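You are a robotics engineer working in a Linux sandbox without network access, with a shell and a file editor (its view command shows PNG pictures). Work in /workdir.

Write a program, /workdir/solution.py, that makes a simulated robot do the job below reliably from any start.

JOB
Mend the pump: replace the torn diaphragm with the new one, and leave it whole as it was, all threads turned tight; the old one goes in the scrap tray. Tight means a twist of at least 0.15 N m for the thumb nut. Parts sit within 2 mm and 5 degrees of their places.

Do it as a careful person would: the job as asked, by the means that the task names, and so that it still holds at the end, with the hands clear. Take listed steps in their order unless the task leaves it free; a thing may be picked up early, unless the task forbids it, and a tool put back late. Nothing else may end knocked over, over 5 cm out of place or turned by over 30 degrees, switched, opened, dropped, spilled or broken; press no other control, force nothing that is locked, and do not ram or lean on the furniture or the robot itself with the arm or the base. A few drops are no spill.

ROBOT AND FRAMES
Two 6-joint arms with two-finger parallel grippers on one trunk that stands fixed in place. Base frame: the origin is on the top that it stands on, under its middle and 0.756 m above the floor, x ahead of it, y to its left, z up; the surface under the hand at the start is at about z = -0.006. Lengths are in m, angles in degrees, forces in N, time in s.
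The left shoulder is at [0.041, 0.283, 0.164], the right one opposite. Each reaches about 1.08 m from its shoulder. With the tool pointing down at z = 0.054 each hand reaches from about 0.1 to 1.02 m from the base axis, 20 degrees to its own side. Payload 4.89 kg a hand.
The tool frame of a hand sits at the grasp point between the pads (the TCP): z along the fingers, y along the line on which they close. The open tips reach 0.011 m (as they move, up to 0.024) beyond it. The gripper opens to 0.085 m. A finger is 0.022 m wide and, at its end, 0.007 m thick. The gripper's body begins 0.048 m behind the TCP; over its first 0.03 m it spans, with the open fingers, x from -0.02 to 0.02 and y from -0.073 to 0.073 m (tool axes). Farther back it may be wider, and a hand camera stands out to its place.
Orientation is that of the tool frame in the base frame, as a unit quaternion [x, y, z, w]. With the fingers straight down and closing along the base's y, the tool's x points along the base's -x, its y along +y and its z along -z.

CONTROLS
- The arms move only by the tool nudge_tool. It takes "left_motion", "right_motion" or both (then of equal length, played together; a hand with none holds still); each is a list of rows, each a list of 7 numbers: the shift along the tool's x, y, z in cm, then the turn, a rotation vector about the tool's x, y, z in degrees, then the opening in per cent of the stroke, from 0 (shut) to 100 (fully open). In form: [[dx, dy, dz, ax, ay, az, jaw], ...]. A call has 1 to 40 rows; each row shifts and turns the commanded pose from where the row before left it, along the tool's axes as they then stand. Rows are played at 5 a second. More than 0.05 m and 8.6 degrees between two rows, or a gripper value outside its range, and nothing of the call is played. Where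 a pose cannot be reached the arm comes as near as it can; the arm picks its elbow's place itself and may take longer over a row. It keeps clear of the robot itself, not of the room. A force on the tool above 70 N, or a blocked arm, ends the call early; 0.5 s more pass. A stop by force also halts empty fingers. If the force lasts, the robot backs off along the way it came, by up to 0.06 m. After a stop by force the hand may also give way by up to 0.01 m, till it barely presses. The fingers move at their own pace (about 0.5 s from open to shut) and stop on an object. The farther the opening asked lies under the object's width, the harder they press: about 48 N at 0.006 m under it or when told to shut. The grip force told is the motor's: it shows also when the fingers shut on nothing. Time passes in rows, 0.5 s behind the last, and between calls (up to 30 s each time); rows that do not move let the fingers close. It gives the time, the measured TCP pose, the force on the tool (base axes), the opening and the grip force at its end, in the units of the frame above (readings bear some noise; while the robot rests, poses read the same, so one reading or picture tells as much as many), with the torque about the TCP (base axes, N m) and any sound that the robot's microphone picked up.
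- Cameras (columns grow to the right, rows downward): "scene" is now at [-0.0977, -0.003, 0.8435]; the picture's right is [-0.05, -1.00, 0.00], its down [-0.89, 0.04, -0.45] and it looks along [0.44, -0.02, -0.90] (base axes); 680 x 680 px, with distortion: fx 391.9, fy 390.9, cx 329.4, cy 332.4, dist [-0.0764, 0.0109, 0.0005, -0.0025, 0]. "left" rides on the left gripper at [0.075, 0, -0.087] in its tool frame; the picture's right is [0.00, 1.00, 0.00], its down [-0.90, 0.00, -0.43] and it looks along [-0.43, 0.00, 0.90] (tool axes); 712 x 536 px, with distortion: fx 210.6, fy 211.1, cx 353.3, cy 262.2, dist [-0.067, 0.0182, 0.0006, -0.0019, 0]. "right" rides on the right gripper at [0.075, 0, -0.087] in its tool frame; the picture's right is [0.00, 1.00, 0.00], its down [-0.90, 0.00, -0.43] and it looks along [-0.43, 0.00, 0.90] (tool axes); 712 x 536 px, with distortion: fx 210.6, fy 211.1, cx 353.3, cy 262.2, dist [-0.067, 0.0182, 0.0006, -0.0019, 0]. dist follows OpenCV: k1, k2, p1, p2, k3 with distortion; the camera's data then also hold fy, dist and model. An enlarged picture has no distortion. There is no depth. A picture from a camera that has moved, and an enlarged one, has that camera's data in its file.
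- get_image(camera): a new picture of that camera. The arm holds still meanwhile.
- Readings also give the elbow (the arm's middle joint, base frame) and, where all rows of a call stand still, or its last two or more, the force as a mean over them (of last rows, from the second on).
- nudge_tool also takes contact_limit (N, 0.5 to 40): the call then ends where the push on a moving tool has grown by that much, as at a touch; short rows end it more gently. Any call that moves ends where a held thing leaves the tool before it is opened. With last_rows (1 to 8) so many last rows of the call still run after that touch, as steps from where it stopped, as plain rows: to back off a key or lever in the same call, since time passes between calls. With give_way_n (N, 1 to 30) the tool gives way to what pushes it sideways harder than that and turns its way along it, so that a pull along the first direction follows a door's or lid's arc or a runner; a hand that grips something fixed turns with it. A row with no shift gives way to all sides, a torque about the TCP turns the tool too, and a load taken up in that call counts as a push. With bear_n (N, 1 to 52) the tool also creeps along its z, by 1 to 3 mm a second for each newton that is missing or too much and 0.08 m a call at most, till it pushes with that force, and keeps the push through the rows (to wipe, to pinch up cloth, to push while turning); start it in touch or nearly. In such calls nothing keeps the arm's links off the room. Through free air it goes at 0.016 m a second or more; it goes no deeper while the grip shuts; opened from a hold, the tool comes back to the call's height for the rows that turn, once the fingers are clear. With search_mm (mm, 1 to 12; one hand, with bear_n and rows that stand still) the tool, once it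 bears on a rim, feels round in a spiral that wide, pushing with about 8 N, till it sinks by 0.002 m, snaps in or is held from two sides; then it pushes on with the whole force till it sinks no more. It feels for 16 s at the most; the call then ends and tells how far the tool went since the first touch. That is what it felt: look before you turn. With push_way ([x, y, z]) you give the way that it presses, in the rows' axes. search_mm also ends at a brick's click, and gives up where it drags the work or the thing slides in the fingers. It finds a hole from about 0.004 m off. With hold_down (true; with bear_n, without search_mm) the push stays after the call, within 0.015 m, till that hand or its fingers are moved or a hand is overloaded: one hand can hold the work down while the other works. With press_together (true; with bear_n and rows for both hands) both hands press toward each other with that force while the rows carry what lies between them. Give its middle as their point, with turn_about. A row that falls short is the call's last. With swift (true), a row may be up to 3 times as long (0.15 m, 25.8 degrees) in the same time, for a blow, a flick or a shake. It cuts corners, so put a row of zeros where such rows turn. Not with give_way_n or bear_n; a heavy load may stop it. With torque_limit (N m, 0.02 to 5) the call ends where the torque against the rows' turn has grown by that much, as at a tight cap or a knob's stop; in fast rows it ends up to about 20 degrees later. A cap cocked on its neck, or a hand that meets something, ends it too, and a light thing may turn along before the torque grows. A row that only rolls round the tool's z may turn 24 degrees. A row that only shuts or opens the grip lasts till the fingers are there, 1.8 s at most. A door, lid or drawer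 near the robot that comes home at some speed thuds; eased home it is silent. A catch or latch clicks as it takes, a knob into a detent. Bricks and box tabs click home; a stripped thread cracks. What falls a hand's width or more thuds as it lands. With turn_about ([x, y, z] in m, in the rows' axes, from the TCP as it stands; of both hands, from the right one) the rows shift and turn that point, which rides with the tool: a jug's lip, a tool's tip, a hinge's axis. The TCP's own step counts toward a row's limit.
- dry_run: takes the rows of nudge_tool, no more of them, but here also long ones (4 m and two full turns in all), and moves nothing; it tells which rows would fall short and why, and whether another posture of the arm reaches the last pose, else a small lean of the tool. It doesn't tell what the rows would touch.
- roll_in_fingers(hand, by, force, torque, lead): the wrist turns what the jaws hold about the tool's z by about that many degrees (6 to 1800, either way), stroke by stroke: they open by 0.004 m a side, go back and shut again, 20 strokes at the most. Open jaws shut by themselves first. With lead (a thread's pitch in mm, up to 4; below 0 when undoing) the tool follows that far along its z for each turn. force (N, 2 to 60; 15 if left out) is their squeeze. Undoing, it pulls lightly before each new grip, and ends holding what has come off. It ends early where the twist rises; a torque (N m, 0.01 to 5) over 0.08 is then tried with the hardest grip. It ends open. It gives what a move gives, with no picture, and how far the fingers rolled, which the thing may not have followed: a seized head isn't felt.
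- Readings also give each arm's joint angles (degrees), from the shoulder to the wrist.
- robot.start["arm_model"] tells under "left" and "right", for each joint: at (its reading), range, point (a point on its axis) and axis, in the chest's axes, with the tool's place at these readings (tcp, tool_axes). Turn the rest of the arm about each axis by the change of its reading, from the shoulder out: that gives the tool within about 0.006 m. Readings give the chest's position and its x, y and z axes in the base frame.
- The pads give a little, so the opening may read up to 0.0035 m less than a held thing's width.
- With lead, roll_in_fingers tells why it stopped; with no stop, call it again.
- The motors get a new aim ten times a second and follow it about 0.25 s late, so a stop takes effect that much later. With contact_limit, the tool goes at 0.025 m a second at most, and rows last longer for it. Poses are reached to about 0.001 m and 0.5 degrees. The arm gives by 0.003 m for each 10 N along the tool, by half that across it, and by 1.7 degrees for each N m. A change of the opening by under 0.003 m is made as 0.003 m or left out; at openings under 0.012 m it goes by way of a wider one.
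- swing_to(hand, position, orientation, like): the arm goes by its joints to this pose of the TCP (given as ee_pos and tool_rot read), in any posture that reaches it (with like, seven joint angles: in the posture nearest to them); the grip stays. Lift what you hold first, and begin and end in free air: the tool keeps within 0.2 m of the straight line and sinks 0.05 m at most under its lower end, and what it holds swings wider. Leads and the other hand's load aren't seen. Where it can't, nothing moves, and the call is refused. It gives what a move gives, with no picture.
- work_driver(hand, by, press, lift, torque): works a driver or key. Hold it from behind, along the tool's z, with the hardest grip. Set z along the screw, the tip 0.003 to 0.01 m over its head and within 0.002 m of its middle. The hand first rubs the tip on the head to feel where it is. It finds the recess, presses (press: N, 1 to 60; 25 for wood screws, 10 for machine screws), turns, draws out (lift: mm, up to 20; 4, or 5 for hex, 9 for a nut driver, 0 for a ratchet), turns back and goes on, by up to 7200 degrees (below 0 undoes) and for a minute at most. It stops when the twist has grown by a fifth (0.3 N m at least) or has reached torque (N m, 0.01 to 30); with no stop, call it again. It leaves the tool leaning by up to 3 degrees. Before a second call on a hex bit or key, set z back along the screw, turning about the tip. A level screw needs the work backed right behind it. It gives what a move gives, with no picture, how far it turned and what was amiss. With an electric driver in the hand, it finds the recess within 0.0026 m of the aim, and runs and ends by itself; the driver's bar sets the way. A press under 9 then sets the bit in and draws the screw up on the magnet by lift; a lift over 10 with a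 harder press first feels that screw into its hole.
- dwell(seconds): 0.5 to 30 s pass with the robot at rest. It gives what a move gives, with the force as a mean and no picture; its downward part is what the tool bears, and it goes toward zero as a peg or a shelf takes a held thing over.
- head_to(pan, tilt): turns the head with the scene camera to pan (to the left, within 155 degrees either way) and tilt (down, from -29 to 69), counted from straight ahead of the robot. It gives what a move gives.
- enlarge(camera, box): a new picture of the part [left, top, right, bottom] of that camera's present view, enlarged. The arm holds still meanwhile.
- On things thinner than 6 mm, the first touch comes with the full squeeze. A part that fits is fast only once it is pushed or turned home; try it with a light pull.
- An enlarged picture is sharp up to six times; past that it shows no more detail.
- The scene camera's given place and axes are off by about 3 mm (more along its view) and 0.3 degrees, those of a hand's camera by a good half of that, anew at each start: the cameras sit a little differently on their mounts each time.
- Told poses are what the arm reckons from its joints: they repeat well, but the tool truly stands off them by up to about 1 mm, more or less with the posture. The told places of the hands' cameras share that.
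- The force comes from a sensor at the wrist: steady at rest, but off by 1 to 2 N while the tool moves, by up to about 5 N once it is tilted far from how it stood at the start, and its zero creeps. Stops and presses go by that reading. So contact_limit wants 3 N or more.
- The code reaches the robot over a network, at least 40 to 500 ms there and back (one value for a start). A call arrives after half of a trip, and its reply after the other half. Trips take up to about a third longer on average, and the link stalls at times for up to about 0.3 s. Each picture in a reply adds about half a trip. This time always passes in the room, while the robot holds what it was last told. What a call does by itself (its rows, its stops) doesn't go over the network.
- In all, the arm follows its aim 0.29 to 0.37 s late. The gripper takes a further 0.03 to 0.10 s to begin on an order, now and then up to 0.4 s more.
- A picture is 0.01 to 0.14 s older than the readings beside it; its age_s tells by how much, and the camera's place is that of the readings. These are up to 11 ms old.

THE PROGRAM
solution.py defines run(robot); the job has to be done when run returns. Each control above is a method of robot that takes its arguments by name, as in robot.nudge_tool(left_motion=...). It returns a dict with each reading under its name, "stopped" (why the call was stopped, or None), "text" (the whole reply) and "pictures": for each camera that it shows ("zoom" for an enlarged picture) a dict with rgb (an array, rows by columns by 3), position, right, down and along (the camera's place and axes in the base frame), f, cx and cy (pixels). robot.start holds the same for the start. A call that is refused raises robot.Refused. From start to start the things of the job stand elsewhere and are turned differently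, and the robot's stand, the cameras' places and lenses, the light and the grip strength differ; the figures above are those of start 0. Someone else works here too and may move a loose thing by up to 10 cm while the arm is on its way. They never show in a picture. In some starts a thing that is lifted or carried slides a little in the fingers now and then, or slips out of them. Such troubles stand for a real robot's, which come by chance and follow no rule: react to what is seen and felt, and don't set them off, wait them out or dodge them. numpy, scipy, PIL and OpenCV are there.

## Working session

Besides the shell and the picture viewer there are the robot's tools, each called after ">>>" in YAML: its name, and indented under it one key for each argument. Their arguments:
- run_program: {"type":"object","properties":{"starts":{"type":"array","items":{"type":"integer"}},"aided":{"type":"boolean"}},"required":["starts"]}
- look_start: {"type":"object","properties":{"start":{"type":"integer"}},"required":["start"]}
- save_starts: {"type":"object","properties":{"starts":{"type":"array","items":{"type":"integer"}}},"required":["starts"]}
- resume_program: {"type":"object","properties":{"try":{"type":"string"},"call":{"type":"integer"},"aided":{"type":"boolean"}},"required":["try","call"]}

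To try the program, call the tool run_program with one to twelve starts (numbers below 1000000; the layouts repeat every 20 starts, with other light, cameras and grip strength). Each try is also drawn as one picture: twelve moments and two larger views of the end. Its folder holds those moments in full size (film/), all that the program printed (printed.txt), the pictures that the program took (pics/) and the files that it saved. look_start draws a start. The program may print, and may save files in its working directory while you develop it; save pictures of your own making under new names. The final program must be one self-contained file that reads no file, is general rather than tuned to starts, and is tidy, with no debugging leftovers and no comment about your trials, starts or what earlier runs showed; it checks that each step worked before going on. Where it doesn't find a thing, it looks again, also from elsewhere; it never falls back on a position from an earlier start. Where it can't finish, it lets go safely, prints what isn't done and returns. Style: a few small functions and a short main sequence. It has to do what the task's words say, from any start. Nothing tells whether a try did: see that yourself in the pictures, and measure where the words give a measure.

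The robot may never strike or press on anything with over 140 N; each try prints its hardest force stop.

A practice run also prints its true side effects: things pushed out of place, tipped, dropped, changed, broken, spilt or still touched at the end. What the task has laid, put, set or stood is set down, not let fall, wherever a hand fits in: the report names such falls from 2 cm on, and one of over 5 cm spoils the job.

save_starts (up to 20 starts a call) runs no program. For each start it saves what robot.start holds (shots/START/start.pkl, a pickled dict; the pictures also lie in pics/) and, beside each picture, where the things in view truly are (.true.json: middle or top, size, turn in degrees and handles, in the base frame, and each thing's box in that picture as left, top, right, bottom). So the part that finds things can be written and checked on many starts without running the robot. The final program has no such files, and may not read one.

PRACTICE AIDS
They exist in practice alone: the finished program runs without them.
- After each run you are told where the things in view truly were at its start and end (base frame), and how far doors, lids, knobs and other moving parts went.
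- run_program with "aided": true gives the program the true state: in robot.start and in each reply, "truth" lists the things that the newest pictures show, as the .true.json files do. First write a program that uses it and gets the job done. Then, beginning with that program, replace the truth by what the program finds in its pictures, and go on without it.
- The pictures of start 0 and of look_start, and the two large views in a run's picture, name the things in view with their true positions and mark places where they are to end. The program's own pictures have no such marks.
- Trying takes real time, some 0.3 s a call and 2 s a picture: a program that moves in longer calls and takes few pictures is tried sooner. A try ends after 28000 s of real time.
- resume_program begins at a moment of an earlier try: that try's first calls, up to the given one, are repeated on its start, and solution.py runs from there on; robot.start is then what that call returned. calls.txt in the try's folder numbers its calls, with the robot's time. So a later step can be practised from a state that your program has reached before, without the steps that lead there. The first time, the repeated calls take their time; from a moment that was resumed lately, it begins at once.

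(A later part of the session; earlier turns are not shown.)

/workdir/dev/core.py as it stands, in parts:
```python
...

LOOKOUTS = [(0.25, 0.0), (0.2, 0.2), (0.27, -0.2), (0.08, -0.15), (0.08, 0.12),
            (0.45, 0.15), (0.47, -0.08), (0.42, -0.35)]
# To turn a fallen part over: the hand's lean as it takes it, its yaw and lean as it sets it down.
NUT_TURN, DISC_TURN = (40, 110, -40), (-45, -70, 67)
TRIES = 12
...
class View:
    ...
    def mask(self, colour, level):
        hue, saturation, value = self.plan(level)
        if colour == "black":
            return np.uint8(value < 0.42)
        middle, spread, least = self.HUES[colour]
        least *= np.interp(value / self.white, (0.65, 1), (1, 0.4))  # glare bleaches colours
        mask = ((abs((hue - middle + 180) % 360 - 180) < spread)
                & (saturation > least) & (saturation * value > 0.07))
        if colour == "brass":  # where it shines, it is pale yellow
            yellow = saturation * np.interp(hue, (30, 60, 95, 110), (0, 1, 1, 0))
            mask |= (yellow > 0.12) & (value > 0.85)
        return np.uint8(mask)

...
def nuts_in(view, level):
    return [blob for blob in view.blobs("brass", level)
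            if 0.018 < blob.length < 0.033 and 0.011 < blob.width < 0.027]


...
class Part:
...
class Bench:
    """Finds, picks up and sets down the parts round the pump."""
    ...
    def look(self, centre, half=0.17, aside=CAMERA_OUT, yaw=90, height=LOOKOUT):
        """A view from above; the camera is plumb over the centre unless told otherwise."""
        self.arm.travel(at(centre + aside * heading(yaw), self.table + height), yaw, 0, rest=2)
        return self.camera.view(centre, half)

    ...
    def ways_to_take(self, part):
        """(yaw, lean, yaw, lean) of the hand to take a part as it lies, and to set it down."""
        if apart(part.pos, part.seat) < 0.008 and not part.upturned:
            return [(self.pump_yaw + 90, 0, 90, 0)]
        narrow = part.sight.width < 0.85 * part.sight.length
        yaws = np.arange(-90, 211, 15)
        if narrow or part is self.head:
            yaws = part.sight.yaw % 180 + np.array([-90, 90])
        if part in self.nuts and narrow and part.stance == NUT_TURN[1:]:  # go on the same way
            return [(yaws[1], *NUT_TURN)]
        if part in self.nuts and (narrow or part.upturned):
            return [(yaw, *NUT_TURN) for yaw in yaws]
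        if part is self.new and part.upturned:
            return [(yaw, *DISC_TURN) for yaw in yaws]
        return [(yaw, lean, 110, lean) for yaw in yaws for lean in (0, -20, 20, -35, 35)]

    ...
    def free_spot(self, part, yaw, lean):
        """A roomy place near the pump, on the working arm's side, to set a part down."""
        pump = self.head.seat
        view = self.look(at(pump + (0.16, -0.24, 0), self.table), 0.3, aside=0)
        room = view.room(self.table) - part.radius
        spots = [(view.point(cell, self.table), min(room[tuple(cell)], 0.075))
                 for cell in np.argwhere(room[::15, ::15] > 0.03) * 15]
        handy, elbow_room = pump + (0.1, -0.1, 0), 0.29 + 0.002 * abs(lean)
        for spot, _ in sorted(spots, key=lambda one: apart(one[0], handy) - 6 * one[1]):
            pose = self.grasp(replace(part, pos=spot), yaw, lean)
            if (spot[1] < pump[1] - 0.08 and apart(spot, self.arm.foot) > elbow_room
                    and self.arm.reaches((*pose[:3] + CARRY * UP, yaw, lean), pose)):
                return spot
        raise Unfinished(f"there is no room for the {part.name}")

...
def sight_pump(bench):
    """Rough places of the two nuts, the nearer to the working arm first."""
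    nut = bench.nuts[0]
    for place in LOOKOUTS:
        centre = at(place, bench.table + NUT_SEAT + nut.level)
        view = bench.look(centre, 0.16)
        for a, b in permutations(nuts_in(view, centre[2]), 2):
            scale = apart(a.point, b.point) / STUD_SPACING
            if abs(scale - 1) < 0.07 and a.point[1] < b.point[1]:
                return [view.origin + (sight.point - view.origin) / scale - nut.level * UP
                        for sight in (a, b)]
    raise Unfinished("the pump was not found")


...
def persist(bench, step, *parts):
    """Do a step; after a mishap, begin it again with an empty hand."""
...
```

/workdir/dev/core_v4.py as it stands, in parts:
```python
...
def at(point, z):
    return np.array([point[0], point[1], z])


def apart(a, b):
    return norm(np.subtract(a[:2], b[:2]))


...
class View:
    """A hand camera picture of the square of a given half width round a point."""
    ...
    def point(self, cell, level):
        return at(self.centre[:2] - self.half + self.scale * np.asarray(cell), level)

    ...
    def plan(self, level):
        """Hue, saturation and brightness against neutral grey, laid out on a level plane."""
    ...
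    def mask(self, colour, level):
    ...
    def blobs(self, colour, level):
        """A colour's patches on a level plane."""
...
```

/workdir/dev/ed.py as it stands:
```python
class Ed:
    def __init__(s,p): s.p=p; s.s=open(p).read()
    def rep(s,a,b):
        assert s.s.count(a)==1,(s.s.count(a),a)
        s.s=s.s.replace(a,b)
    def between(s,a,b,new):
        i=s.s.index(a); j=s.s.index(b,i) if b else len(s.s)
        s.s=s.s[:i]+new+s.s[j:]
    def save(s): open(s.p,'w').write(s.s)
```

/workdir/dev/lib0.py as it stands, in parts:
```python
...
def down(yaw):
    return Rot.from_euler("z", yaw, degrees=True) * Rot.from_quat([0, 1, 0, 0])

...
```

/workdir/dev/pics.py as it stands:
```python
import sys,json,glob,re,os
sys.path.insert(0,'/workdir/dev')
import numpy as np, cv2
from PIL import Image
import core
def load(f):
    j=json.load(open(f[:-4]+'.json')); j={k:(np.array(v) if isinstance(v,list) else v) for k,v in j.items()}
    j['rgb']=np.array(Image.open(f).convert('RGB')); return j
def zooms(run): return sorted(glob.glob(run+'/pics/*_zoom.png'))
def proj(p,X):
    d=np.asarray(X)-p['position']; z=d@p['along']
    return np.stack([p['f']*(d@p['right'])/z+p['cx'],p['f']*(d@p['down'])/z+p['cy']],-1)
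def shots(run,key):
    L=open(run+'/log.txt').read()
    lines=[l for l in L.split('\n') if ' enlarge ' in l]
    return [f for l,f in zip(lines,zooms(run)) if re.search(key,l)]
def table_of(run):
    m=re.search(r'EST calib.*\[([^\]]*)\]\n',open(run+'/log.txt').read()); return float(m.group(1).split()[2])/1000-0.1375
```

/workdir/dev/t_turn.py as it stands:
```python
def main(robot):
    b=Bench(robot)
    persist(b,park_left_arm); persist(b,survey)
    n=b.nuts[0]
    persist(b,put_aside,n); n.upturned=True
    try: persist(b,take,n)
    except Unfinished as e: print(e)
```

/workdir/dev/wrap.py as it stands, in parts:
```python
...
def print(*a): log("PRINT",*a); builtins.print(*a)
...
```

```bash
cd /workdir && cat > /tmp/c.py <<'EOF'
import sys,pickle; sys.path.insert(0,'dev')
from pics import *
import core_v4
R=pickle.load(open('/tmp/nuts.pkl','rb'))
for s,f,k,X,m,c in R:
    if (s,f[5:8],f[-12:-9]) in((115,'012','096'),(122,'020','099')):
        p=load(f); X=X-(0,0,0.0055)
        print(s,k,'span',round(np.linalg.norm(X-p['position'])*p['rgb'].shape[0]/p['f'],2),[[(round(b.length*1000,1),round(b.width*1000,1)) for b in c.View(p,np.zeros(6),X,0.17).blobs('brass',X[2]) if c.apart(b.point,X)<0.01] for c in(core_v4,core)])
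EOF
python3 /tmp/c.py; grep -n "pick \[\|approach>travel\|EST free" runs/030_start148/log.txt | sed -n 10,16p | cut -c1-170;  grep -n "pick \[\|approach>travel\|EST free" runs/030_start153/log.txt | sed -n 10,22p | cut -c1-170
```

```text
115 0 span 0.77 [[(26.4, 20.8)], [(26.4, 20.8)]]
115 2 span 0.97 [[(24.4, 23.2)], [(27.0, 27.0)]]
122 2 span 0.76 [[(25.5, 24.9)], [(27.1, 27.1)]]
93:90 362.0 pick [236.7 -80.   51. ] [30.4 40.   0.5] F [ 0.3 -0.8 -0.4] Tz -0.11 gap 22.1 in [-12.   -0.3  26.5] 1  
100:EST free_spot thumb nut [221.5 -81.   -8.2] err None None [180.   23.2  22.1  98.7]
114:107 401.4 pick>approach>travel [215.  -48.7 311.5] [110.5  39.9   0.1] F [-0.5 -0.8  1.9] Tz 0.06 gap 38.4   
115:108 411.3 pick>approach>travel [214.6 -48.4  96.4] [110.5  39.4   0.1] F [-0.7 -0.8  2.4] Tz 0.06 gap 38.4  stopped in row 29 CONTACT 
124:115 421.6 pick>approach>travel [213.2 -47.9 312.1] [111.3  40.1  -0. ] F [-0.8 -1.4  1.8] Tz 0.1 gap 38.4   
125:116 431.5 pick>approach>travel [214.2 -48.2  96.9] [111.2  40.1  -0.1] F [-1.1 -0.5  2.4] Tz 0.11 gap 38.4  stopped in row 29 CONTACT 
134:123 441.6 pick>approach>travel [214.5 -48.8 311.9] [110.6  40.2  -0.3] F [-0.7 -1.1  1.8] Tz 0.08 gap 38.4   
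97:94 348.8 pick [ 221.4 -159.    55.6] [150.   40.   -0.2] F [-0.1 -0.5 -0.5] Tz 0.07 gap 21.6 in [-11.2  -0.2  26.7] 2  
104:EST free_spot thumb nut [ 564.3 -162.    -3.2] err None None [90.  22.1 22.1 98.6]
118:111 388.1 pick>approach>travel [ 554.5 -129.7  317.4] [108.4  40.1   0. ] F [-0.6 -0.3  0.2] Tz 0.1 gap 37.6   
119:112 395.2 pick>approach>travel [ 554.1 -130.3  168.6] [108.4  40.    0. ] F [-0.9 -0.7 -0.4] Tz 0.15 gap 37.6  stopped in row 20 CONTACT 
128:119 404.0 pick>approach>travel [ 552.6 -130.4  317.3] [111.   39.7  -0.4] F [-0.7 -0.6  0. ] Tz 0.12 gap 37.6   
129:120 414.4 pick>approach>travel [ 552.1 -131.1   86.7] [111.   39.7  -0.5] F [-0.9 -0.8 -0.2] Tz 0.12 gap 37.6  stopped in row 31 CONTACT 
138:127 423.7 pick>approach>travel [ 553.2 -129.9  316.8] [111.4  40.3   0.1] F [-1.7 -0.3 -0.2] Tz 0.2 gap 37.6   
139:128 433.9 pick>approach>travel [ 553.9 -131.    91.9] [111.4  40.3   0.1] F [-1.5 -0.6  0.3] Tz 0.17 gap 37.6  stopped in row 30 CONTACT 
148:135 443.0 pick>approach>travel [ 551.4 -130.9  317.1] [112.1  39.9   0.2] F [-0.8 -0.6 -0.2] Tz 0.13 gap 37.6   
149:136 454.4 pick>approach>travel [ 551.5 -131.6   61.8] [112.1  39.7   0.2] F [-1.4 -0.6  0.6] Tz 0.18 gap 37.6   
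150:137 455.6 pick [ 554.2 -136.9   54.7] [112.   39.8   0.3] F [-0.8  0.   0.3] Tz 0.11 gap 37.6   
151:138 458.6 pick [ 563.5 -161.3   24.6] [111.7  40.   -0.3] F [-0.6 -0.9  0. ] Tz 0.13 gap 37.6   
153:140 462.4 pick [ 553.7 -137.    55.4] [111.7  40.   -0.2] F [-0.7 -0.6 -0.8] Tz 0.11 gap 21.6 in [-14.3  -0.4  29. ] 90  
```

```bash
cd /workdir && cat > /tmp/e.py <<'EOF'
import sys; sys.path.insert(0,'dev')
from ed import Ed
e=Ed('dev/core.py')
e.rep('0.018 < blob.length < 0.033 and 0.011 < blob.width < 0.027','0.018 < blob.length < 0.034 and 0.011 < blob.width < 0.029')
e.rep('(40, 110, -40)','(40, 0, -40)')
e.rep('return [(yaws[1], *NUT_TURN)]','return [(yaws[0], *NUT_TURN)]')
e.rep('(yaw, lean, 110, lean)','(yaw, lean, 0, lean)')
e.rep('''        """A roomy place near the pump, on the working arm's side, to set a part down."""
''','''        """A roomy place on the working arm's side; far from everything for a leaning hand."""
''')
e.rep('''        handy, elbow_room = pump + (0.1, -0.1, 0), 0.29 + 0.002 * abs(lean)
''','''        handy = self.arm.foot + (0.5, 0, 0) if lean else pump + (0.1, -0.1, 0)
        elbow_room = 0.42 if lean else 0.29
''')
e.save()
EOF
python3 /tmp/e.py; cat dev/core.py dev/wrap.py dev/t_turn.py > solution.py
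```

```text
(no output)
```

>>> run_program:
  starts: [148,153,154,394]
  aided: true

```text
start 148: the program ran to its end; ended at 610 s after 179 calls; force stops 0; side effects: dp nut1 is still touched; picture: runs/036_start148/film.png
truly, at the start (base frame, m): new diaphragm middle [0.272, 0.167, 0.001], turned 108.0 degrees; valve plate middle [0.182, 0.069, 0.091], turned -88.0 degrees; head cover middle [0.191, 0.07, 0.112], turned -88.0 degrees; thumb nut middle [0.181, 0.107, 0.129], turned -88.0 degrees; thumb nut middle [0.183, 0.031, 0.129], turned -88.0 degrees; scrap top [0.375, -0.153, -0.004], turned -77.0 degrees; leaflet middle [0.47, 0.365, 0.125], turned -75.0 degrees; scrap tray middle [0.375, -0.153, 0.005], turned -77.0 degrees
truly, at the end (base frame, m): new diaphragm middle [0.272, 0.167, 0.001], turned 108.0 degrees; valve plate middle [0.182, 0.069, 0.091], turned -88.0 degrees; head cover middle [0.191, 0.07, 0.112], turned -88.0 degrees; thumb nut middle [0.181, 0.107, 0.129], turned -88.0 degrees; thumb nut middle [0.54, -0.381, -0.001], turned 36.0 degrees; scrap top [0.375, -0.153, -0.004], turned -77.0 degrees; scrap tray middle [0.375, -0.153, 0.005], turned -77.0 degrees
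Trying again: the thumb nut had to be taken aslant.
Trying again: the thumb nut had to be taken aslant.
Trying again: the thumb nut has slipped out of the fingers.
Trying again: the thumb nut is not the right way up.
Trying again: the thumb nut had to be taken aslant.
Trying again: the thumb nut had to be taken aslant.

start 153: the program ran to its end; ended at 596 s after 192 calls; force stops 0; side effects: dp nut1 is still touched; picture: runs/036_start153/film.png
truly, at the start (base frame, m): new diaphragm middle [0.293, 0.207, 0.006], turned -70.0 degrees; valve plate middle [0.269, -0.027, 0.096], turned -95.0 degrees; head cover middle [0.279, -0.028, 0.117], turned -95.0 degrees; thumb nut middle [0.272, 0.011, 0.134], turned -95.0 degrees; thumb nut middle [0.266, -0.065, 0.134], turned -95.0 degrees; scrap top [0.396, -0.213, 0.001], turned -111.0 degrees; leaflet middle [0.585, 0.165, 0.13], turned -107.0 degrees; scrap tray middle [0.396, -0.213, 0.01], turned -111.0 degrees
truly, at the end (base frame, m): new diaphragm middle [0.293, 0.207, 0.006], turned -70.0 degrees; valve plate middle [0.269, -0.027, 0.096], turned -95.0 degrees; head cover middle [0.279, -0.028, 0.117], turned -95.0 degrees; thumb nut middle [0.272, 0.011, 0.134], turned -95.0 degrees; thumb nut middle [0.608, -0.417, 0.004], turned -163.0 degrees; scrap top [0.396, -0.213, 0.001], turned -111.0 degrees; scrap tray middle [0.396, -0.213, 0.01], turned -111.0 degrees
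Trying again: the thumb nut had to be taken aslant.
Trying again: the thumb nut had to be taken aslant.
Trying again: the thumb nut is not the right way up.
Trying again: the thumb nut had to be taken aslant.
Trying again: the thumb nut has slipped out of the fingers.
Trying again: the thumb nut is not the right way up.
Trying again: the thumb nut had to be taken aslant.
Trying again: the thumb nut has slipped out of the fingers.

start 154: the program ran to its end; ended at 600 s after 179 calls; force stops 0; side effects: dp nut1 is still touched; picture: runs/036_start154/film.png
truly, at the start (base frame, m): new diaphragm middle [0.159, -0.105, 0.0], turned 59.0 degrees; valve plate middle [0.18, 0.024, 0.09], turned -89.0 degrees; head cover middle [0.189, 0.024, 0.111], turned -89.0 degrees; thumb nut middle [0.179, 0.062, 0.127], turned -89.0 degrees; thumb nut middle [0.181, -0.014, 0.127], turned -89.0 degrees; scrap top [0.322, -0.126, -0.005], turned -56.0 degrees; leaflet middle [0.382, 0.374, 0.124], turned -106.0 degrees
truly, at the end (base frame, m): new diaphragm middle [0.159, -0.105, 0.0], turned 59.0 degrees; valve plate middle [0.18, 0.024, 0.09], turned -89.0 degrees; head cover middle [0.189, 0.024, 0.111], turned -89.0 degrees; thumb nut middle [0.179, 0.062, 0.127], turned -89.0 degrees; thumb nut middle [0.54, -0.412, -0.003], turned 32.0 degrees; scrap top [0.322, -0.126, -0.005], turned -56.0 degrees; scrap tray middle [0.322, -0.126, 0.003], turned -56.0 degrees
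Trying again: the thumb nut had to be taken aslant.
Trying again: the thumb nut had to be taken aslant.
Trying again: the thumb nut is not the right way up.
Trying again: the thumb nut had to be taken aslant.
Trying again: the thumb nut had to be taken aslant.

start 394: the program ran to its end; ended at 594 s after 179 calls; force stops 0; side effects: dp nut1 is still touched; picture: runs/036_start394/film.png
truly, at the start (base frame, m): new diaphragm middle [0.159, -0.105, 0.007], turned 59.0 degrees; valve plate middle [0.18, 0.024, 0.097], turned -89.0 degrees; head cover middle [0.189, 0.024, 0.118], turned -89.0 degrees; thumb nut middle [0.179, 0.062, 0.134], turned -89.0 degrees; thumb nut middle [0.181, -0.014, 0.134], turned -89.0 degrees; scrap top [0.322, -0.126, 0.002], turned -56.0 degrees; leaflet middle [0.385, 0.372, 0.131], turned -105.0 degrees; scrap tray middle [0.322, -0.126, 0.01], turned -56.0 degrees
truly, at the end (base frame, m): new diaphragm middle [0.159, -0.105, 0.007], turned 59.0 degrees; valve plate middle [0.18, 0.024, 0.097], turned -89.0 degrees; head cover middle [0.189, 0.024, 0.118], turned -89.0 degrees; thumb nut middle [0.179, 0.062, 0.134], turned -89.0 degrees; thumb nut middle [0.539, -0.412, 0.004], turned 31.0 degrees; scrap top [0.322, -0.126, 0.002], turned -56.0 degrees; scrap tray middle [0.322, -0.126, 0.01], turned -56.0 degrees
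Trying again: the thumb nut had to be taken aslant.
Trying again: the thumb nut had to be taken aslant.
Trying again: the thumb nut is not the right way up.
Trying again: the thumb nut had to be taken aslant.
Trying again: the thumb nut had to be taken aslant.
```

```bash
cd /workdir && for r in runs/031*; do echo $r $(grep "EST find thumb" $r/log.txt | sed 's/.*] (\([0-9]*\),.*/\1/' | cut -c1-4 | tr '\n' ' '); done
```

```text
runs/031*grep: runs/031*/log.txt: No such file or directory
```

```bash
cd /workdir && for r in runs/036*; do echo $r $(grep "EST find thumb" $r/log.txt | sed 's/.*] (\([0-9]*\),.*/\1/' | cut -c1-4 | tr '\n' ' '); done; grep -h -B2 "PRINT.*slipped" runs/036*/log.txt | cut -c1-175; cp dev/core.py solution.py; cp dev/core.py dev/core_v5.py
```

```text
runs/036_start148 0 0 90 180 180 90 0
runs/036_start153 0 0 90 180 180 180 180 0
runs/036_start154 0 0 90 180 180 90 0
runs/036_start394 0 0 90 180 180 90 0
PRINT Trying again: the thumb nut had to be taken aslant.
113 424.8 clear_hand>free_spot>look>travel [ 578.4 -388.   311.1] [ 0.2 40.1  0.4] F [ 0.5 -1.1 -1.5] Tz -0.13 gap 13.1 in [-208.4    0.2  241.7] 180 stopped in row 22 (right 
PRINT Trying again: the thumb nut has slipped out of the fingers.
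--
PRINT Trying again: the thumb nut had to be taken aslant.
148 496.8 clear_hand>free_spot>look>travel [ 569.5 -386.5   58.4] [60.  40.  -0.1] F [-0.7 -0.2 -0.6] Tz 0.05 gap 12.5 in [-31.8   6.5  53.4] 180 stopped in row 1 (right hand)
PRINT Trying again: the thumb nut has slipped out of the fingers.
--
174 558.6 clear_hand>lay>carry>travel [ 538.8 -415.5  316.6] [  0.2 -40.3  -0.4] F [-0.5 -0.4  0.2] Tz 0.07 gap 22.1 in [ 1.9 -0.3 31.9] 100  
175 565.5 clear_hand>lay>carry>travel [ 539.2 -415.5  165.2] [  0.2 -40.3  -0.4] F [-0.3 -0.5  0.9] Tz 0.09 gap 12.5 in [ 56.5  -0.4 172.7] 2 stopped in row 19 (right hand): t
PRINT Trying again: the thumb nut has slipped out of the fingers.
```

>>> run_program:
  starts: [376,385,356,301,365,351,378,307,360,372,362,323]

```text
start 376: the program ran to its end; ended at 1151 s after 261 calls; force stops 0; side effects: none; picture: runs/037_start376/film.png
truly, at the start (base frame, m): new diaphragm middle [0.337, 0.174, 0.009], turned -88.0 degrees; valve plate middle [0.238, 0.085, 0.099], turned -88.0 degrees; head cover middle [0.248, 0.085, 0.12], turned -88.0 degrees; thumb nut middle [0.237, 0.123, 0.137], turned -88.0 degrees; thumb nut middle [0.24, 0.047, 0.137], turned -88.0 degrees; scrap top [0.404, -0.101, 0.004], turned -101.0 degrees; leaflet middle [0.559, 0.333, 0.133], turned -81.0 degrees; scrap tray middle [0.404, -0.101, 0.013], turned -101.0 degrees
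truly, at the end (base frame, m): new diaphragm middle [0.239, 0.086, 0.092], turned 96.0 degrees; valve plate middle [0.238, 0.085, 0.099], turned -88.0 degrees; head cover middle [0.247, 0.086, 0.12], turned -88.0 degrees; thumb nut middle [0.237, 0.123, 0.136], turned -11.0 degrees; thumb nut middle [0.24, 0.047, 0.136], turned -10.0 degrees; torn diaphragm middle [0.404, -0.101, 0.013], turned -90.0 degrees; scrap top [0.404, -0.101, 0.004], turned -101.0 degrees; scrap tray middle [0.404, -0.101, 0.013], turned -101.0 degrees
The pump is mended and both nuts are tight.

start 385: the program ran to its end; ended at 1199 s after 264 calls; force stops 0; side effects: none; picture: runs/037_start385/film.png
truly, at the start (base frame, m): new diaphragm middle [0.228, 0.121, 0.008], turned 128.0 degrees; valve plate middle [0.158, -0.002, 0.098], turned -93.0 degrees; head cover middle [0.168, -0.003, 0.119], turned -93.0 degrees; thumb nut middle [0.16, 0.036, 0.136], turned -93.0 degrees; thumb nut middle [0.156, -0.04, 0.136], turned -93.0 degrees; scrap top [0.068, -0.189, 0.003], turned -70.0 degrees; leaflet middle [0.476, 0.171, 0.132], turned -79.0 degrees
truly, at the end (base frame, m): new diaphragm middle [0.158, -0.003, 0.091], turned 20.0 degrees; valve plate middle [0.158, -0.002, 0.098], turned -93.0 degrees; head cover middle [0.167, -0.003, 0.119], turned -93.0 degrees; thumb nut middle [0.16, 0.036, 0.136], turned -15.0 degrees; thumb nut middle [0.156, -0.04, 0.136], turned 18.0 degrees; torn diaphragm middle [0.068, -0.173, 0.012], turned -92.0 degrees; scrap top [0.068, -0.189, 0.003], turned -70.0 degrees; scrap tray middle [0.068, -0.189, 0.012], turned -70.0 degrees; leaflet middle [0.476, 0.171, 0.132], turned -79.0 degrees
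The pump is mended and both nuts are tight.

start 356: the program ran to its end; ended at 1253 s after 268 calls; force stops 0; side effects: none; picture: runs/037_start356/film.png
truly, at the start (base frame, m): new diaphragm middle [0.337, 0.174, 0.008], turned -88.0 degrees; valve plate middle [0.238, 0.085, 0.098], turned -88.0 degrees; head cover middle [0.248, 0.085, 0.119], turned -88.0 degrees; thumb nut middle [0.237, 0.123, 0.136], turned -88.0 degrees; thumb nut middle [0.24, 0.047, 0.136], turned -88.0 degrees; scrap top [0.404, -0.101, 0.003], turned -101.0 degrees; leaflet middle [0.559, 0.333, 0.132], turned -81.0 degrees; scrap tray middle [0.404, -0.101, 0.012], turned -101.0 degrees
truly, at the end (base frame, m): new diaphragm middle [0.238, 0.084, 0.091], turned 94.0 degrees; valve plate middle [0.239, 0.085, 0.098], turned -88.0 degrees; head cover middle [0.248, 0.085, 0.119], turned -88.0 degrees; thumb nut middle [0.237, 0.123, 0.135], turned -42.0 degrees; thumb nut middle [0.24, 0.047, 0.135], turned 28.0 degrees; torn diaphragm middle [0.404, -0.101, 0.012], turned -90.0 degrees; scrap top [0.404, -0.101, 0.003], turned -101.0 degrees; scrap tray middle [0.404, -0.101, 0.012], turned -101.0 degrees
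The pump is mended and both nuts are tight.

start 301: the program ran to its end; ended at 1317 s after 285 calls; force stops 0; side effects: none; picture: runs/037_start301/film.png
truly, at the start (base frame, m): new diaphragm middle [0.222, 0.043, 0.003], turned -175.0 degrees; valve plate middle [0.251, -0.108, 0.093], turned -94.0 degrees; head cover middle [0.26, -0.108, 0.114], turned -94.0 degrees; thumb nut middle [0.254, -0.07, 0.13], turned -94.0 degrees; thumb nut middle [0.248, -0.145, 0.13], turned -94.0 degrees; scrap top [0.322, -0.368, -0.002], turned -119.0 degrees; leaflet middle [0.446, 0.216, 0.126], turned -88.0 degrees
truly, at the end (base frame, m): valve plate middle [0.251, -0.108, 0.093], turned -94.0 degrees; head cover middle [0.261, -0.108, 0.114], turned -94.0 degrees; thumb nut middle [0.254, -0.07, 0.13], turned -14.0 degrees; thumb nut middle [0.248, -0.145, 0.13], turned -35.0 degrees; torn diaphragm middle [0.322, -0.369, 0.007], turned -90.0 degrees; scrap top [0.322, -0.368, -0.002], turned -119.0 degrees; scrap tray middle [0.322, -0.368, 0.006], turned -119.0 degrees
The pump is mended and both nuts are tight.

start 365: the program ran to its end; ended at 1147 s after 266 calls; force stops 0; side effects: none; picture: runs/037_start365/film.png
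truly, at the start (base frame, m): new diaphragm middle [0.228, 0.121, 0.001], turned 128.0 degrees; valve plate middle [0.158, -0.002, 0.091], turned -93.0 degrees; head cover middle [0.168, -0.003, 0.112], turned -93.0 degrees; thumb nut middle [0.16, 0.036, 0.129], turned -93.0 degrees; thumb nut middle [0.156, -0.04, 0.129], turned -93.0 degrees; scrap top [0.068, -0.189, -0.004], turned -70.0 degrees; leaflet middle [0.476, 0.171, 0.125], turned -79.0 degrees
truly, at the end (base frame, m): new diaphragm middle [0.158, -0.003, 0.084], turned 21.0 degrees; valve plate middle [0.158, -0.002, 0.091], turned -93.0 degrees; head cover middle [0.167, -0.003, 0.112], turned -93.0 degrees; thumb nut middle [0.16, 0.036, 0.128], turned 42.0 degrees; thumb nut middle [0.156, -0.04, 0.128], turned 30.0 degrees; torn diaphragm middle [0.071, -0.173, 0.005], turned -93.0 degrees; scrap top [0.068, -0.189, -0.004], turned -70.0 degrees; scrap tray middle [0.068, -0.189, 0.005], turned -70.0 degrees; leaflet middle [0.476, 0.171, 0.125], turned -79.0 degrees
The pump is mended and both nuts are tight.

start 351: the program ran to its end; ended at 1166 s after 258 calls; force stops 0; side effects: none; picture: runs/037_start351/film.png
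truly, at the start (base frame, m): new diaphragm middle [0.122, 0.092, 0.004], turned 0.0 degrees; valve plate middle [0.226, 0.074, 0.094], turned -87.0 degrees; head cover middle [0.235, 0.074, 0.115], turned -87.0 degrees; thumb nut middle [0.224, 0.112, 0.131], turned -87.0 degrees; thumb nut middle [0.228, 0.036, 0.131], turned -87.0 degrees; scrap top [0.234, -0.172, -0.001], turned -66.0 degrees; leaflet middle [0.434, 0.411, 0.128], turned -89.0 degrees
truly, at the end (base frame, m): new diaphragm middle [0.226, 0.073, 0.087], turned 106.0 degrees; valve plate middle [0.226, 0.074, 0.094], turned -87.0 degrees; head cover middle [0.235, 0.075, 0.115], turned -87.0 degrees; thumb nut middle [0.224, 0.112, 0.131], turned -12.0 degrees; thumb nut middle [0.228, 0.036, 0.131], turned -65.0 degrees; torn diaphragm middle [0.234, -0.172, 0.008], turned -90.0 degrees; scrap top [0.234, -0.172, -0.001], turned -66.0 degrees; scrap tray middle [0.234, -0.172, 0.007], turned -66.0 degrees
The pump is mended and both nuts are tight.

start 378: the program ran to its end; ended at 1226 s after 282 calls; force stops 0; side effects: none; picture: runs/037_start378/film.png
truly, at the start (base frame, m): new diaphragm middle [0.245, 0.252, 0.006], turned 48.0 degrees; valve plate middle [0.181, 0.033, 0.096], turned -90.0 degrees; head cover middle [0.19, 0.033, 0.117], turned -90.0 degrees; thumb nut middle [0.181, 0.071, 0.134], turned -90.0 degrees; thumb nut middle [0.18, -0.005, 0.134], turned -90.0 degrees; scrap top [0.315, -0.118, 0.001], turned -119.0 degrees; leaflet middle [0.467, 0.318, 0.13], turned -79.0 degrees; scrap tray middle [0.315, -0.118, 0.01], turned -119.0 degrees
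truly, at the end (base frame, m): new diaphragm middle [0.18, 0.033, 0.089], turned 49.0 degrees; valve plate middle [0.181, 0.033, 0.096], turned -91.0 degrees; head cover middle [0.19, 0.032, 0.117], turned -91.0 degrees; thumb nut middle [0.181, 0.071, 0.134], turned 24.0 degrees; thumb nut middle [0.18, -0.005, 0.133], turned -10.0 degrees; torn diaphragm middle [0.314, -0.118, 0.01], turned -90.0 degrees; scrap top [0.315, -0.118, 0.001], turned -119.0 degrees; scrap tray middle [0.315, -0.118, 0.01], turned -119.0 degrees
Trying again: the head has slipped out of the fingers.
Trying again: the head has slipped out of the fingers.
The pump is mended and both nuts are tight.

start 307: the program ran to its end; ended at 1300 s after 295 calls; force stops 0; side effects: none; picture: runs/037_start307/film.png
truly, at the start (base frame, m): new diaphragm middle [0.482, 0.122, 0.004], turned -139.0 degrees; valve plate middle [0.242, 0.093, 0.094], turned -93.0 degrees; head cover middle [0.252, 0.093, 0.115], turned -93.0 degrees; thumb nut middle [0.245, 0.131, 0.132], turned -93.0 degrees; thumb nut middle [0.24, 0.055, 0.132], turned -93.0 degrees; scrap top [0.393, -0.128, -0.001], turned -110.0 degrees; leaflet middle [0.573, 0.398, 0.128], turned -89.0 degrees; scrap tray middle [0.393, -0.128, 0.008], turned -110.0 degrees
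truly, at the end (base frame, m): new diaphragm middle [0.243, 0.092, 0.087], turned 44.0 degrees; valve plate middle [0.242, 0.093, 0.094], turned -93.0 degrees; head cover middle [0.251, 0.093, 0.115], turned -93.0 degrees; thumb nut middle [0.245, 0.131, 0.132], turned -17.0 degrees; thumb nut middle [0.24, 0.055, 0.132], turned -38.0 degrees; torn diaphragm middle [0.393, -0.128, 0.008], turned -90.0 degrees; scrap top [0.393, -0.128, -0.001], turned -110.0 degrees; scrap tray middle [0.393, -0.128, 0.008], turned -110.0 degrees
Trying again: the new diaphragm is not where it was expected.
The pump is mended and both nuts are tight.

start 360: the program ran to its end; ended at 1135 s after 258 calls; force stops 0; side effects: none; picture: runs/037_start360/film.png
truly, at the start (base frame, m): new diaphragm middle [0.256, 0.145, 0.002], turned 3.0 degrees; valve plate middle [0.236, -0.002, 0.093], turned -96.0 degrees; head cover middle [0.245, -0.003, 0.114], turned -96.0 degrees; thumb nut middle [0.239, 0.035, 0.13], turned -96.0 degrees; thumb nut middle [0.232, -0.04, 0.13], turned -96.0 degrees; scrap top [0.352, -0.16, -0.002], turned -100.0 degrees; leaflet middle [0.565, 0.295, 0.126], turned -101.0 degrees
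truly, at the end (base frame, m): new diaphragm middle [0.235, -0.003, 0.085], turned -61.0 degrees; valve plate middle [0.236, -0.002, 0.093], turned -96.0 degrees; head cover middle [0.246, -0.003, 0.114], turned -96.0 degrees; thumb nut middle [0.239, 0.035, 0.13], turned -15.0 degrees; thumb nut middle [0.232, -0.04, 0.13], turned -16.0 degrees; torn diaphragm middle [0.352, -0.159, 0.006], turned -90.0 degrees; scrap top [0.352, -0.16, -0.002], turned -100.0 degrees; scrap tray middle [0.352, -0.16, 0.006], turned -100.0 degrees
The pump is mended and both nuts are tight.

start 372: the program ran to its end; ended at 1158 s after 260 calls; force stops 0; side effects: none; picture: runs/037_start372/film.png
truly, at the start (base frame, m): new diaphragm middle [0.132, 0.143, 0.002], turned 120.0 degrees; valve plate middle [0.189, 0.002, 0.092], turned -92.0 degrees; head cover middle [0.198, 0.002, 0.113], turned -92.0 degrees; thumb nut middle [0.19, 0.04, 0.129], turned -92.0 degrees; thumb nut middle [0.187, -0.036, 0.129], turned -92.0 degrees; scrap top [0.165, -0.215, -0.003], turned -92.0 degrees; leaflet middle [0.436, 0.144, 0.126], turned -82.0 degrees
truly, at the end (base frame, m): valve plate middle [0.189, 0.002, 0.092], turned -92.0 degrees; head cover middle [0.198, 0.002, 0.113], turned -92.0 degrees; thumb nut middle [0.19, 0.04, 0.129], turned -11.0 degrees; thumb nut middle [0.187, -0.036, 0.129], turned -14.0 degrees; torn diaphragm middle [0.172, -0.201, 0.006], turned -117.0 degrees; scrap top [0.165, -0.215, -0.003], turned -92.0 degrees; scrap tray middle [0.165, -0.215, 0.005], turned -92.0 degrees; leaflet middle [0.436, 0.144, 0.126], turned -82.0 degrees
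The pump is mended and both nuts are tight.

start 362: the program ran to its end; ended at 48 s after 24 calls; force stops 0; side effects: none; picture: runs/037_start362/film.png
truly, at the start (base frame, m): new diaphragm middle [0.359, 0.085, 0.002], turned 107.0 degrees; valve plate middle [0.256, -0.019, 0.093], turned -88.0 degrees; head cover middle [0.266, -0.019, 0.114], turned -88.0 degrees; thumb nut middle [0.255, 0.019, 0.13], turned -88.0 degrees; thumb nut middle [0.257, -0.057, 0.13], turned -88.0 degrees; scrap top [0.301, -0.202, -0.002], turned -63.0 degrees; leaflet middle [0.573, 0.278, 0.126], turned -79.0 degrees; scrap tray middle [0.301, -0.202, 0.006], turned -63.0 degrees
truly, at the end (base frame, m): new diaphragm middle [0.359, 0.085, 0.002], turned 107.0 degrees; valve plate middle [0.256, -0.019, 0.093], turned -88.0 degrees; head cover middle [0.266, -0.019, 0.114], turned -88.0 degrees; thumb nut middle [0.255, 0.019, 0.13], turned -88.0 degrees; thumb nut middle [0.257, -0.057, 0.13], turned -88.0 degrees; scrap top [0.301, -0.202, -0.002], turned -63.0 degrees; scrap tray middle [0.301, -0.202, 0.006], turned -63.0 degrees
Stopped: the pump was not found. Not done: find the pump, the new diaphragm and the tray; take the first nut off; take the second nut off; lift the head off; scrap the torn diaphragm; fit the new diaphragm; put the head back; fit and tighten the second nut; fit and tighten the first nut.

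start 323: the program ran to its end; ended at 1237 s after 296 calls; force stops 0; side effects: none; picture: runs/037_start323/film.png
truly, at the start (base frame, m): new diaphragm middle [0.097, 0.135, 0.0], turned -78.0 degrees; valve plate middle [0.219, 0.062, 0.09], turned -86.0 degrees; head cover middle [0.229, 0.062, 0.111], turned -86.0 degrees; thumb nut middle [0.216, 0.1, 0.128], turned -86.0 degrees; thumb nut middle [0.222, 0.024, 0.128], turned -86.0 degrees; scrap top [0.319, -0.156, -0.005], turned -100.0 degrees; leaflet middle [0.426, 0.42, 0.124], turned -85.0 degrees; scrap tray middle [0.319, -0.156, 0.004], turned -100.0 degrees
truly, at the end (base frame, m): valve plate middle [0.219, 0.062, 0.09], turned -85.0 degrees; head cover middle [0.229, 0.063, 0.111], turned -85.0 degrees; thumb nut middle [0.216, 0.1, 0.128], turned 3.0 degrees; thumb nut middle [0.222, 0.024, 0.128], turned -95.0 degrees; torn diaphragm middle [0.32, -0.156, 0.004], turned -90.0 degrees; scrap top [0.319, -0.156, -0.005], turned -100.0 degrees; scrap tray middle [0.319, -0.156, 0.004], turned -100.0 degrees
Trying again: the thumb nut is not where it was expected.
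Trying again: the thumb nut had to be taken aslant.
The pump is mended and both nuts are tight.
```

```bash
cd /workdir && cat > /tmp/c.py <<'EOF'
import sys,pickle; sys.path.insert(0,'dev')
from pics import *
import core_v4
tiles=[];t2=[]
Z=zooms('runs/037_start362')
for f,place in list(zip(Z,core.LOOKOUTS)):
    p=load(f); X=core.at(place,0.1375)
    for c in(core_v4,core):
        V=c.View(p,np.zeros(6),X,0.16)
        print(place,round(float(V.white),2),[(b.point[:2].round(3).tolist(),round(b.length*1000,1),round(b.width*1000,1)) for b in V.blobs('brass',X[2]) if b.length>0.012 and c.apart(b.point,(0.256,-0.019))<0.06])
    if len(tiles)<4:
        V=core.View(p,np.zeros(6),np.array([0.256,-0.019,0]),0.07)
        t=cv2.cvtColor(cv2.merge(V.plan(X[2])),cv2.COLOR_HSV2RGB); t=np.uint8(np.clip(t/V.white*255,0,255)).copy()
        cv2.drawContours(t,cv2.findContours(V.mask('brass',X[2]),cv2.RETR_LIST,1)[0],-1,(0,0,255),2)
        tiles.append(cv2.resize(t,(280,280),interpolation=cv2.INTER_AREA)); t2.append(cv2.resize(p['rgb'],(280,220)))
Image.fromarray(np.vstack([np.hstack(tiles),np.hstack(t2)])).save('/tmp/pale.png')
EOF
python3 /tmp/c.py
```

```text
(0.25, 0.0) 1.27 [([0.258, 0.017], 20.4, 20.4), ([0.295, -0.038], 14.4, 5.9), ([0.259, -0.052], 17.3, 8.3)]
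(0.25, 0.0) 1.27 [([0.258, 0.017], 20.8, 20.3), ([0.295, -0.038], 14.4, 5.9), ([0.259, -0.055], 17.6, 12.3)]
(0.2, 0.2) 1.48 []
(0.2, 0.2) 1.48 []
(0.27, -0.2) 1.3 [([0.26, -0.062], 23.8, 23.8)]
(0.27, -0.2) 1.3 [([0.297, -0.054], 12.6, 9.3), ([0.26, -0.062], 23.8, 23.8)]
(0.08, -0.15) 1.38 []
(0.08, -0.15) 1.38 []
(0.08, 0.12) 1.32 []
(0.08, 0.12) 1.32 []
(0.45, 0.15) 1.21 []
(0.45, 0.15) 1.21 []
(0.47, -0.08) 1.36 []
(0.47, -0.08) 1.36 []
(0.42, -0.35) 1.23 []
(0.42, -0.35) 1.23 []
```

View /tmp/pale.png

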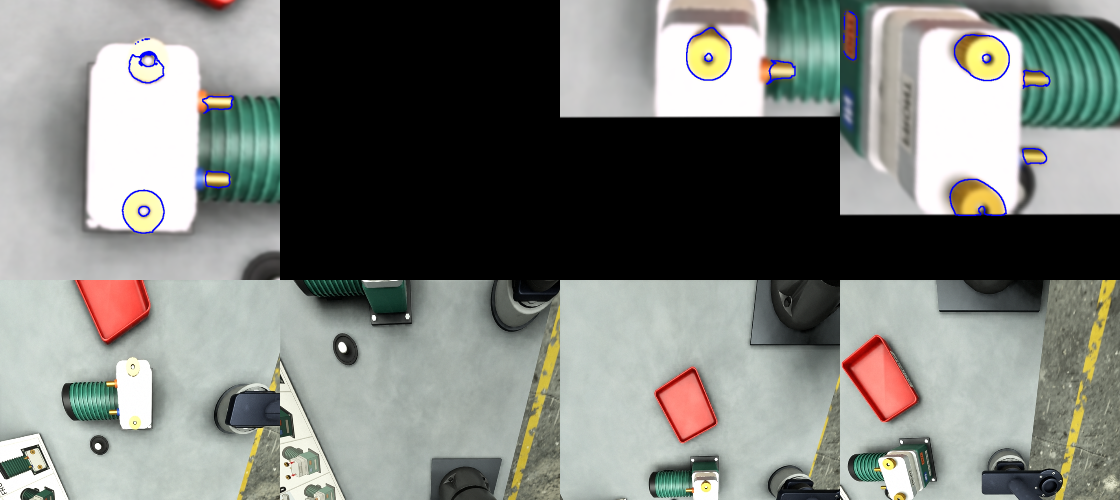

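```bash
cd /workdir && cat > /tmp/c.py <<'EOF'
import sys,pickle; sys.path.insert(0,'dev')
from pics import *
p=load(zooms('runs/037_start362')[0])
for y in np.arange(-0.070,-0.04,0.003):
    u,v=proj(p,[0.263,y,0.1365]).round().astype(int); print(p['rgb'][v,u],end='')
print()
R=pickle.load(open('/tmp/nuts.pkl','rb'))
img=np.full((500,500,3),255,np.uint8)
R=[r for r in R if (2*r[4][1]-r[4][0]-r[4][2])/r[4].max()>0.1]
for s,f,k,X,m,c in sorted(R,key=lambda r:r[4][2]/r[4][1]):
    pos=np.array(json.load(open(f[:-4]+'.json'))['position']); d=pos-X; a=np.degrees(np.arctan(d[:2]/d[2]))
    q=np.clip((m[2]/m[1]-0.3)/0.5,0,1); col=cv2.applyColorMap(np.uint8([[q*255]]),cv2.COLORMAP_JET)[0,0][::-1]
    a+=np.random.randn(2)*0.4
    cv2.circle(img,(int(250+a[0]*6),int(250-a[1]*6)),3,tuple(map(int,col)),-1)
for r in(10,20,30): cv2.circle(img,(250,250),r*6,(0,0,0),1)
Image.fromarray(img).save('/tmp/pale.png')
EOF
python3 /tmp/c.py
```

```text
[255 255 232][255 254 225][254 254 219][238 235 190][255 255 215][255 255 212][255 255 212][243 236 188][255 254 255][255 254 255][255 255 255]
```

View /tmp/pale.png

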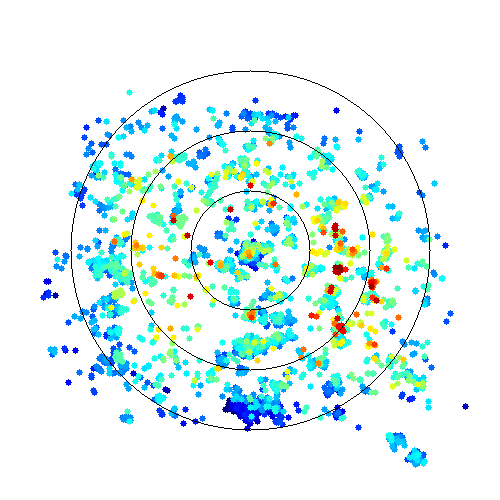

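```bash
cd /workdir && cat > /tmp/e.py <<'EOF'
import sys; sys.path.insert(0,'dev')
from ed import Ed
e=Ed('dev/core.py')
e.between('LOOKOUTS = [','# To turn a fallen','''# Places to look from, in three rounds that are shifted against glare and things in the way.
LOOKOUTS = [(x + dx, y + dy) for dx, dy in [(0, 0), (0.03, -0.07), (0, 0.07)]
            for x, y in [(0.25, 0.0), (0.2, 0.2), (0.27, -0.2), (0.08, -0.15), (0.08, 0.12),
                         (0.45, 0.15), (0.47, -0.08), (0.42, -0.35)]]
''')
e.rep('(yellow > 0.12)','(yellow > 0.11)')
e.rep('''        view = bench.look(centre, 0.16)
        for a, b''','''        try:
            view = bench.look(centre, 0.16)
        except OutOfReach:
            continue
        for a, b''')
e.save()
EOF
python3 /tmp/e.py; cat > dev/t_sweep.py <<'EOF'
def main(robot):
    b=Bench(robot)
    persist(b,park_left_arm); persist(b,survey); print("surveyed",b.arm.foot,b.head.seat*1000)
    ghost=Part("scrap tray",lambda v,l:[],0.0,0.01)
    try: persist(b,Bench.find,ghost)
    except Unfinished as e: print(e)
    persist(b,Bench.find,b.tray)
EOF
cat dev/core.py dev/wrap.py dev/t_sweep.py > solution.py; python3 - <<'EOF'
import pickle,glob
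R=sorted((pickle.load(open(f,'rb'))['arm_model']['right']['point'][0][:2],f.split('/')[-2]) for f in glob.glob('/workdir/shots/3??/start.pkl'))
R.sort(key=lambda r:r[0][1]); print(R[:2],R[-5:])
EOF
```

```text
[([0.06, -0.42], '300'), ([0.06, -0.42], '301')] [([0.06, -0.42], '395'), ([0.06, -0.42], '396'), ([0.06, -0.42], '397'), ([0.06, -0.42], '398'), ([0.06, -0.42], '399')]
```

>>> run_program:
  starts: [362,360]

```text
start 362: the program ran to its end; ended at 297 s after 170 calls; force stops 0; side effects: none; picture: runs/038_start362/film.png
truly, at the start (base frame, m): new diaphragm middle [0.359, 0.085, 0.002], turned 107.0 degrees; valve plate middle [0.256, -0.019, 0.093], turned -88.0 degrees; head cover middle [0.266, -0.019, 0.114], turned -88.0 degrees; thumb nut middle [0.255, 0.019, 0.13], turned -88.0 degrees; thumb nut middle [0.257, -0.057, 0.13], turned -88.0 degrees; scrap top [0.301, -0.202, -0.002], turned -63.0 degrees; leaflet middle [0.573, 0.278, 0.126], turned -79.0 degrees; scrap tray middle [0.301, -0.202, 0.006], turned -63.0 degrees
truly, at the end (base frame, m): new diaphragm middle [0.359, 0.085, 0.002], turned 107.0 degrees; valve plate middle [0.256, -0.019, 0.093], turned -88.0 degrees; head cover middle [0.266, -0.019, 0.114], turned -88.0 degrees; thumb nut middle [0.255, 0.019, 0.13], turned -88.0 degrees; thumb nut middle [0.257, -0.057, 0.13], turned -88.0 degrees; scrap top [0.301, -0.202, -0.002], turned -63.0 degrees; scrap tray middle [0.301, -0.202, 0.006], turned -63.0 degrees
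surveyed [ 0.1 -0.4  0. ] [256.4 -19.1  81.2]
the scrap tray was not found

start 360: the program ran to its end; ended at 214 s after 155 calls; force stops 0; side effects: none; picture: runs/038_start360/film.png
truly, at the start (base frame, m): new diaphragm middle [0.256, 0.145, 0.002], turned 3.0 degrees; valve plate middle [0.236, -0.002, 0.093], turned -96.0 degrees; head cover middle [0.245, -0.003, 0.114], turned -96.0 degrees; thumb nut middle [0.239, 0.035, 0.13], turned -96.0 degrees; thumb nut middle [0.232, -0.04, 0.13], turned -96.0 degrees; scrap top [0.352, -0.16, -0.002], turned -100.0 degrees; leaflet middle [0.565, 0.295, 0.126], turned -101.0 degrees
truly, at the end (base frame, m): new diaphragm middle [0.256, 0.145, 0.002], turned 3.0 degrees; valve plate middle [0.236, -0.002, 0.093], turned -96.0 degrees; head cover middle [0.245, -0.003, 0.114], turned -96.0 degrees; thumb nut middle [0.239, 0.035, 0.13], turned -96.0 degrees; thumb nut middle [0.232, -0.04, 0.13], turned -96.0 degrees; scrap top [0.352, -0.16, -0.002], turned -100.0 degrees; scrap tray middle [0.352, -0.16, 0.006], turned -100.0 degrees
surveyed [ 0.1 -0.4  0. ] [236.   -2.7  81.2]
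the scrap tray was not found
```

```bash
cd /workdir && grep -c "out of reach" runs/038*/log.txt; grep -h "out of reach" runs/038_start360/log.txt | cut -c1-230 | head -4; cp dev/core.py dev/core_v6.py; (cat dev/core.py dev/wrap.py; echo 'DROP={"thumb nut":0.3,"head":0.15,"torn diaphragm":0.4,"new diaphragm":0.4}') > solution.py
```

```text
runs/038_start360/log.txt:0
runs/038_start362/log.txt:0
```

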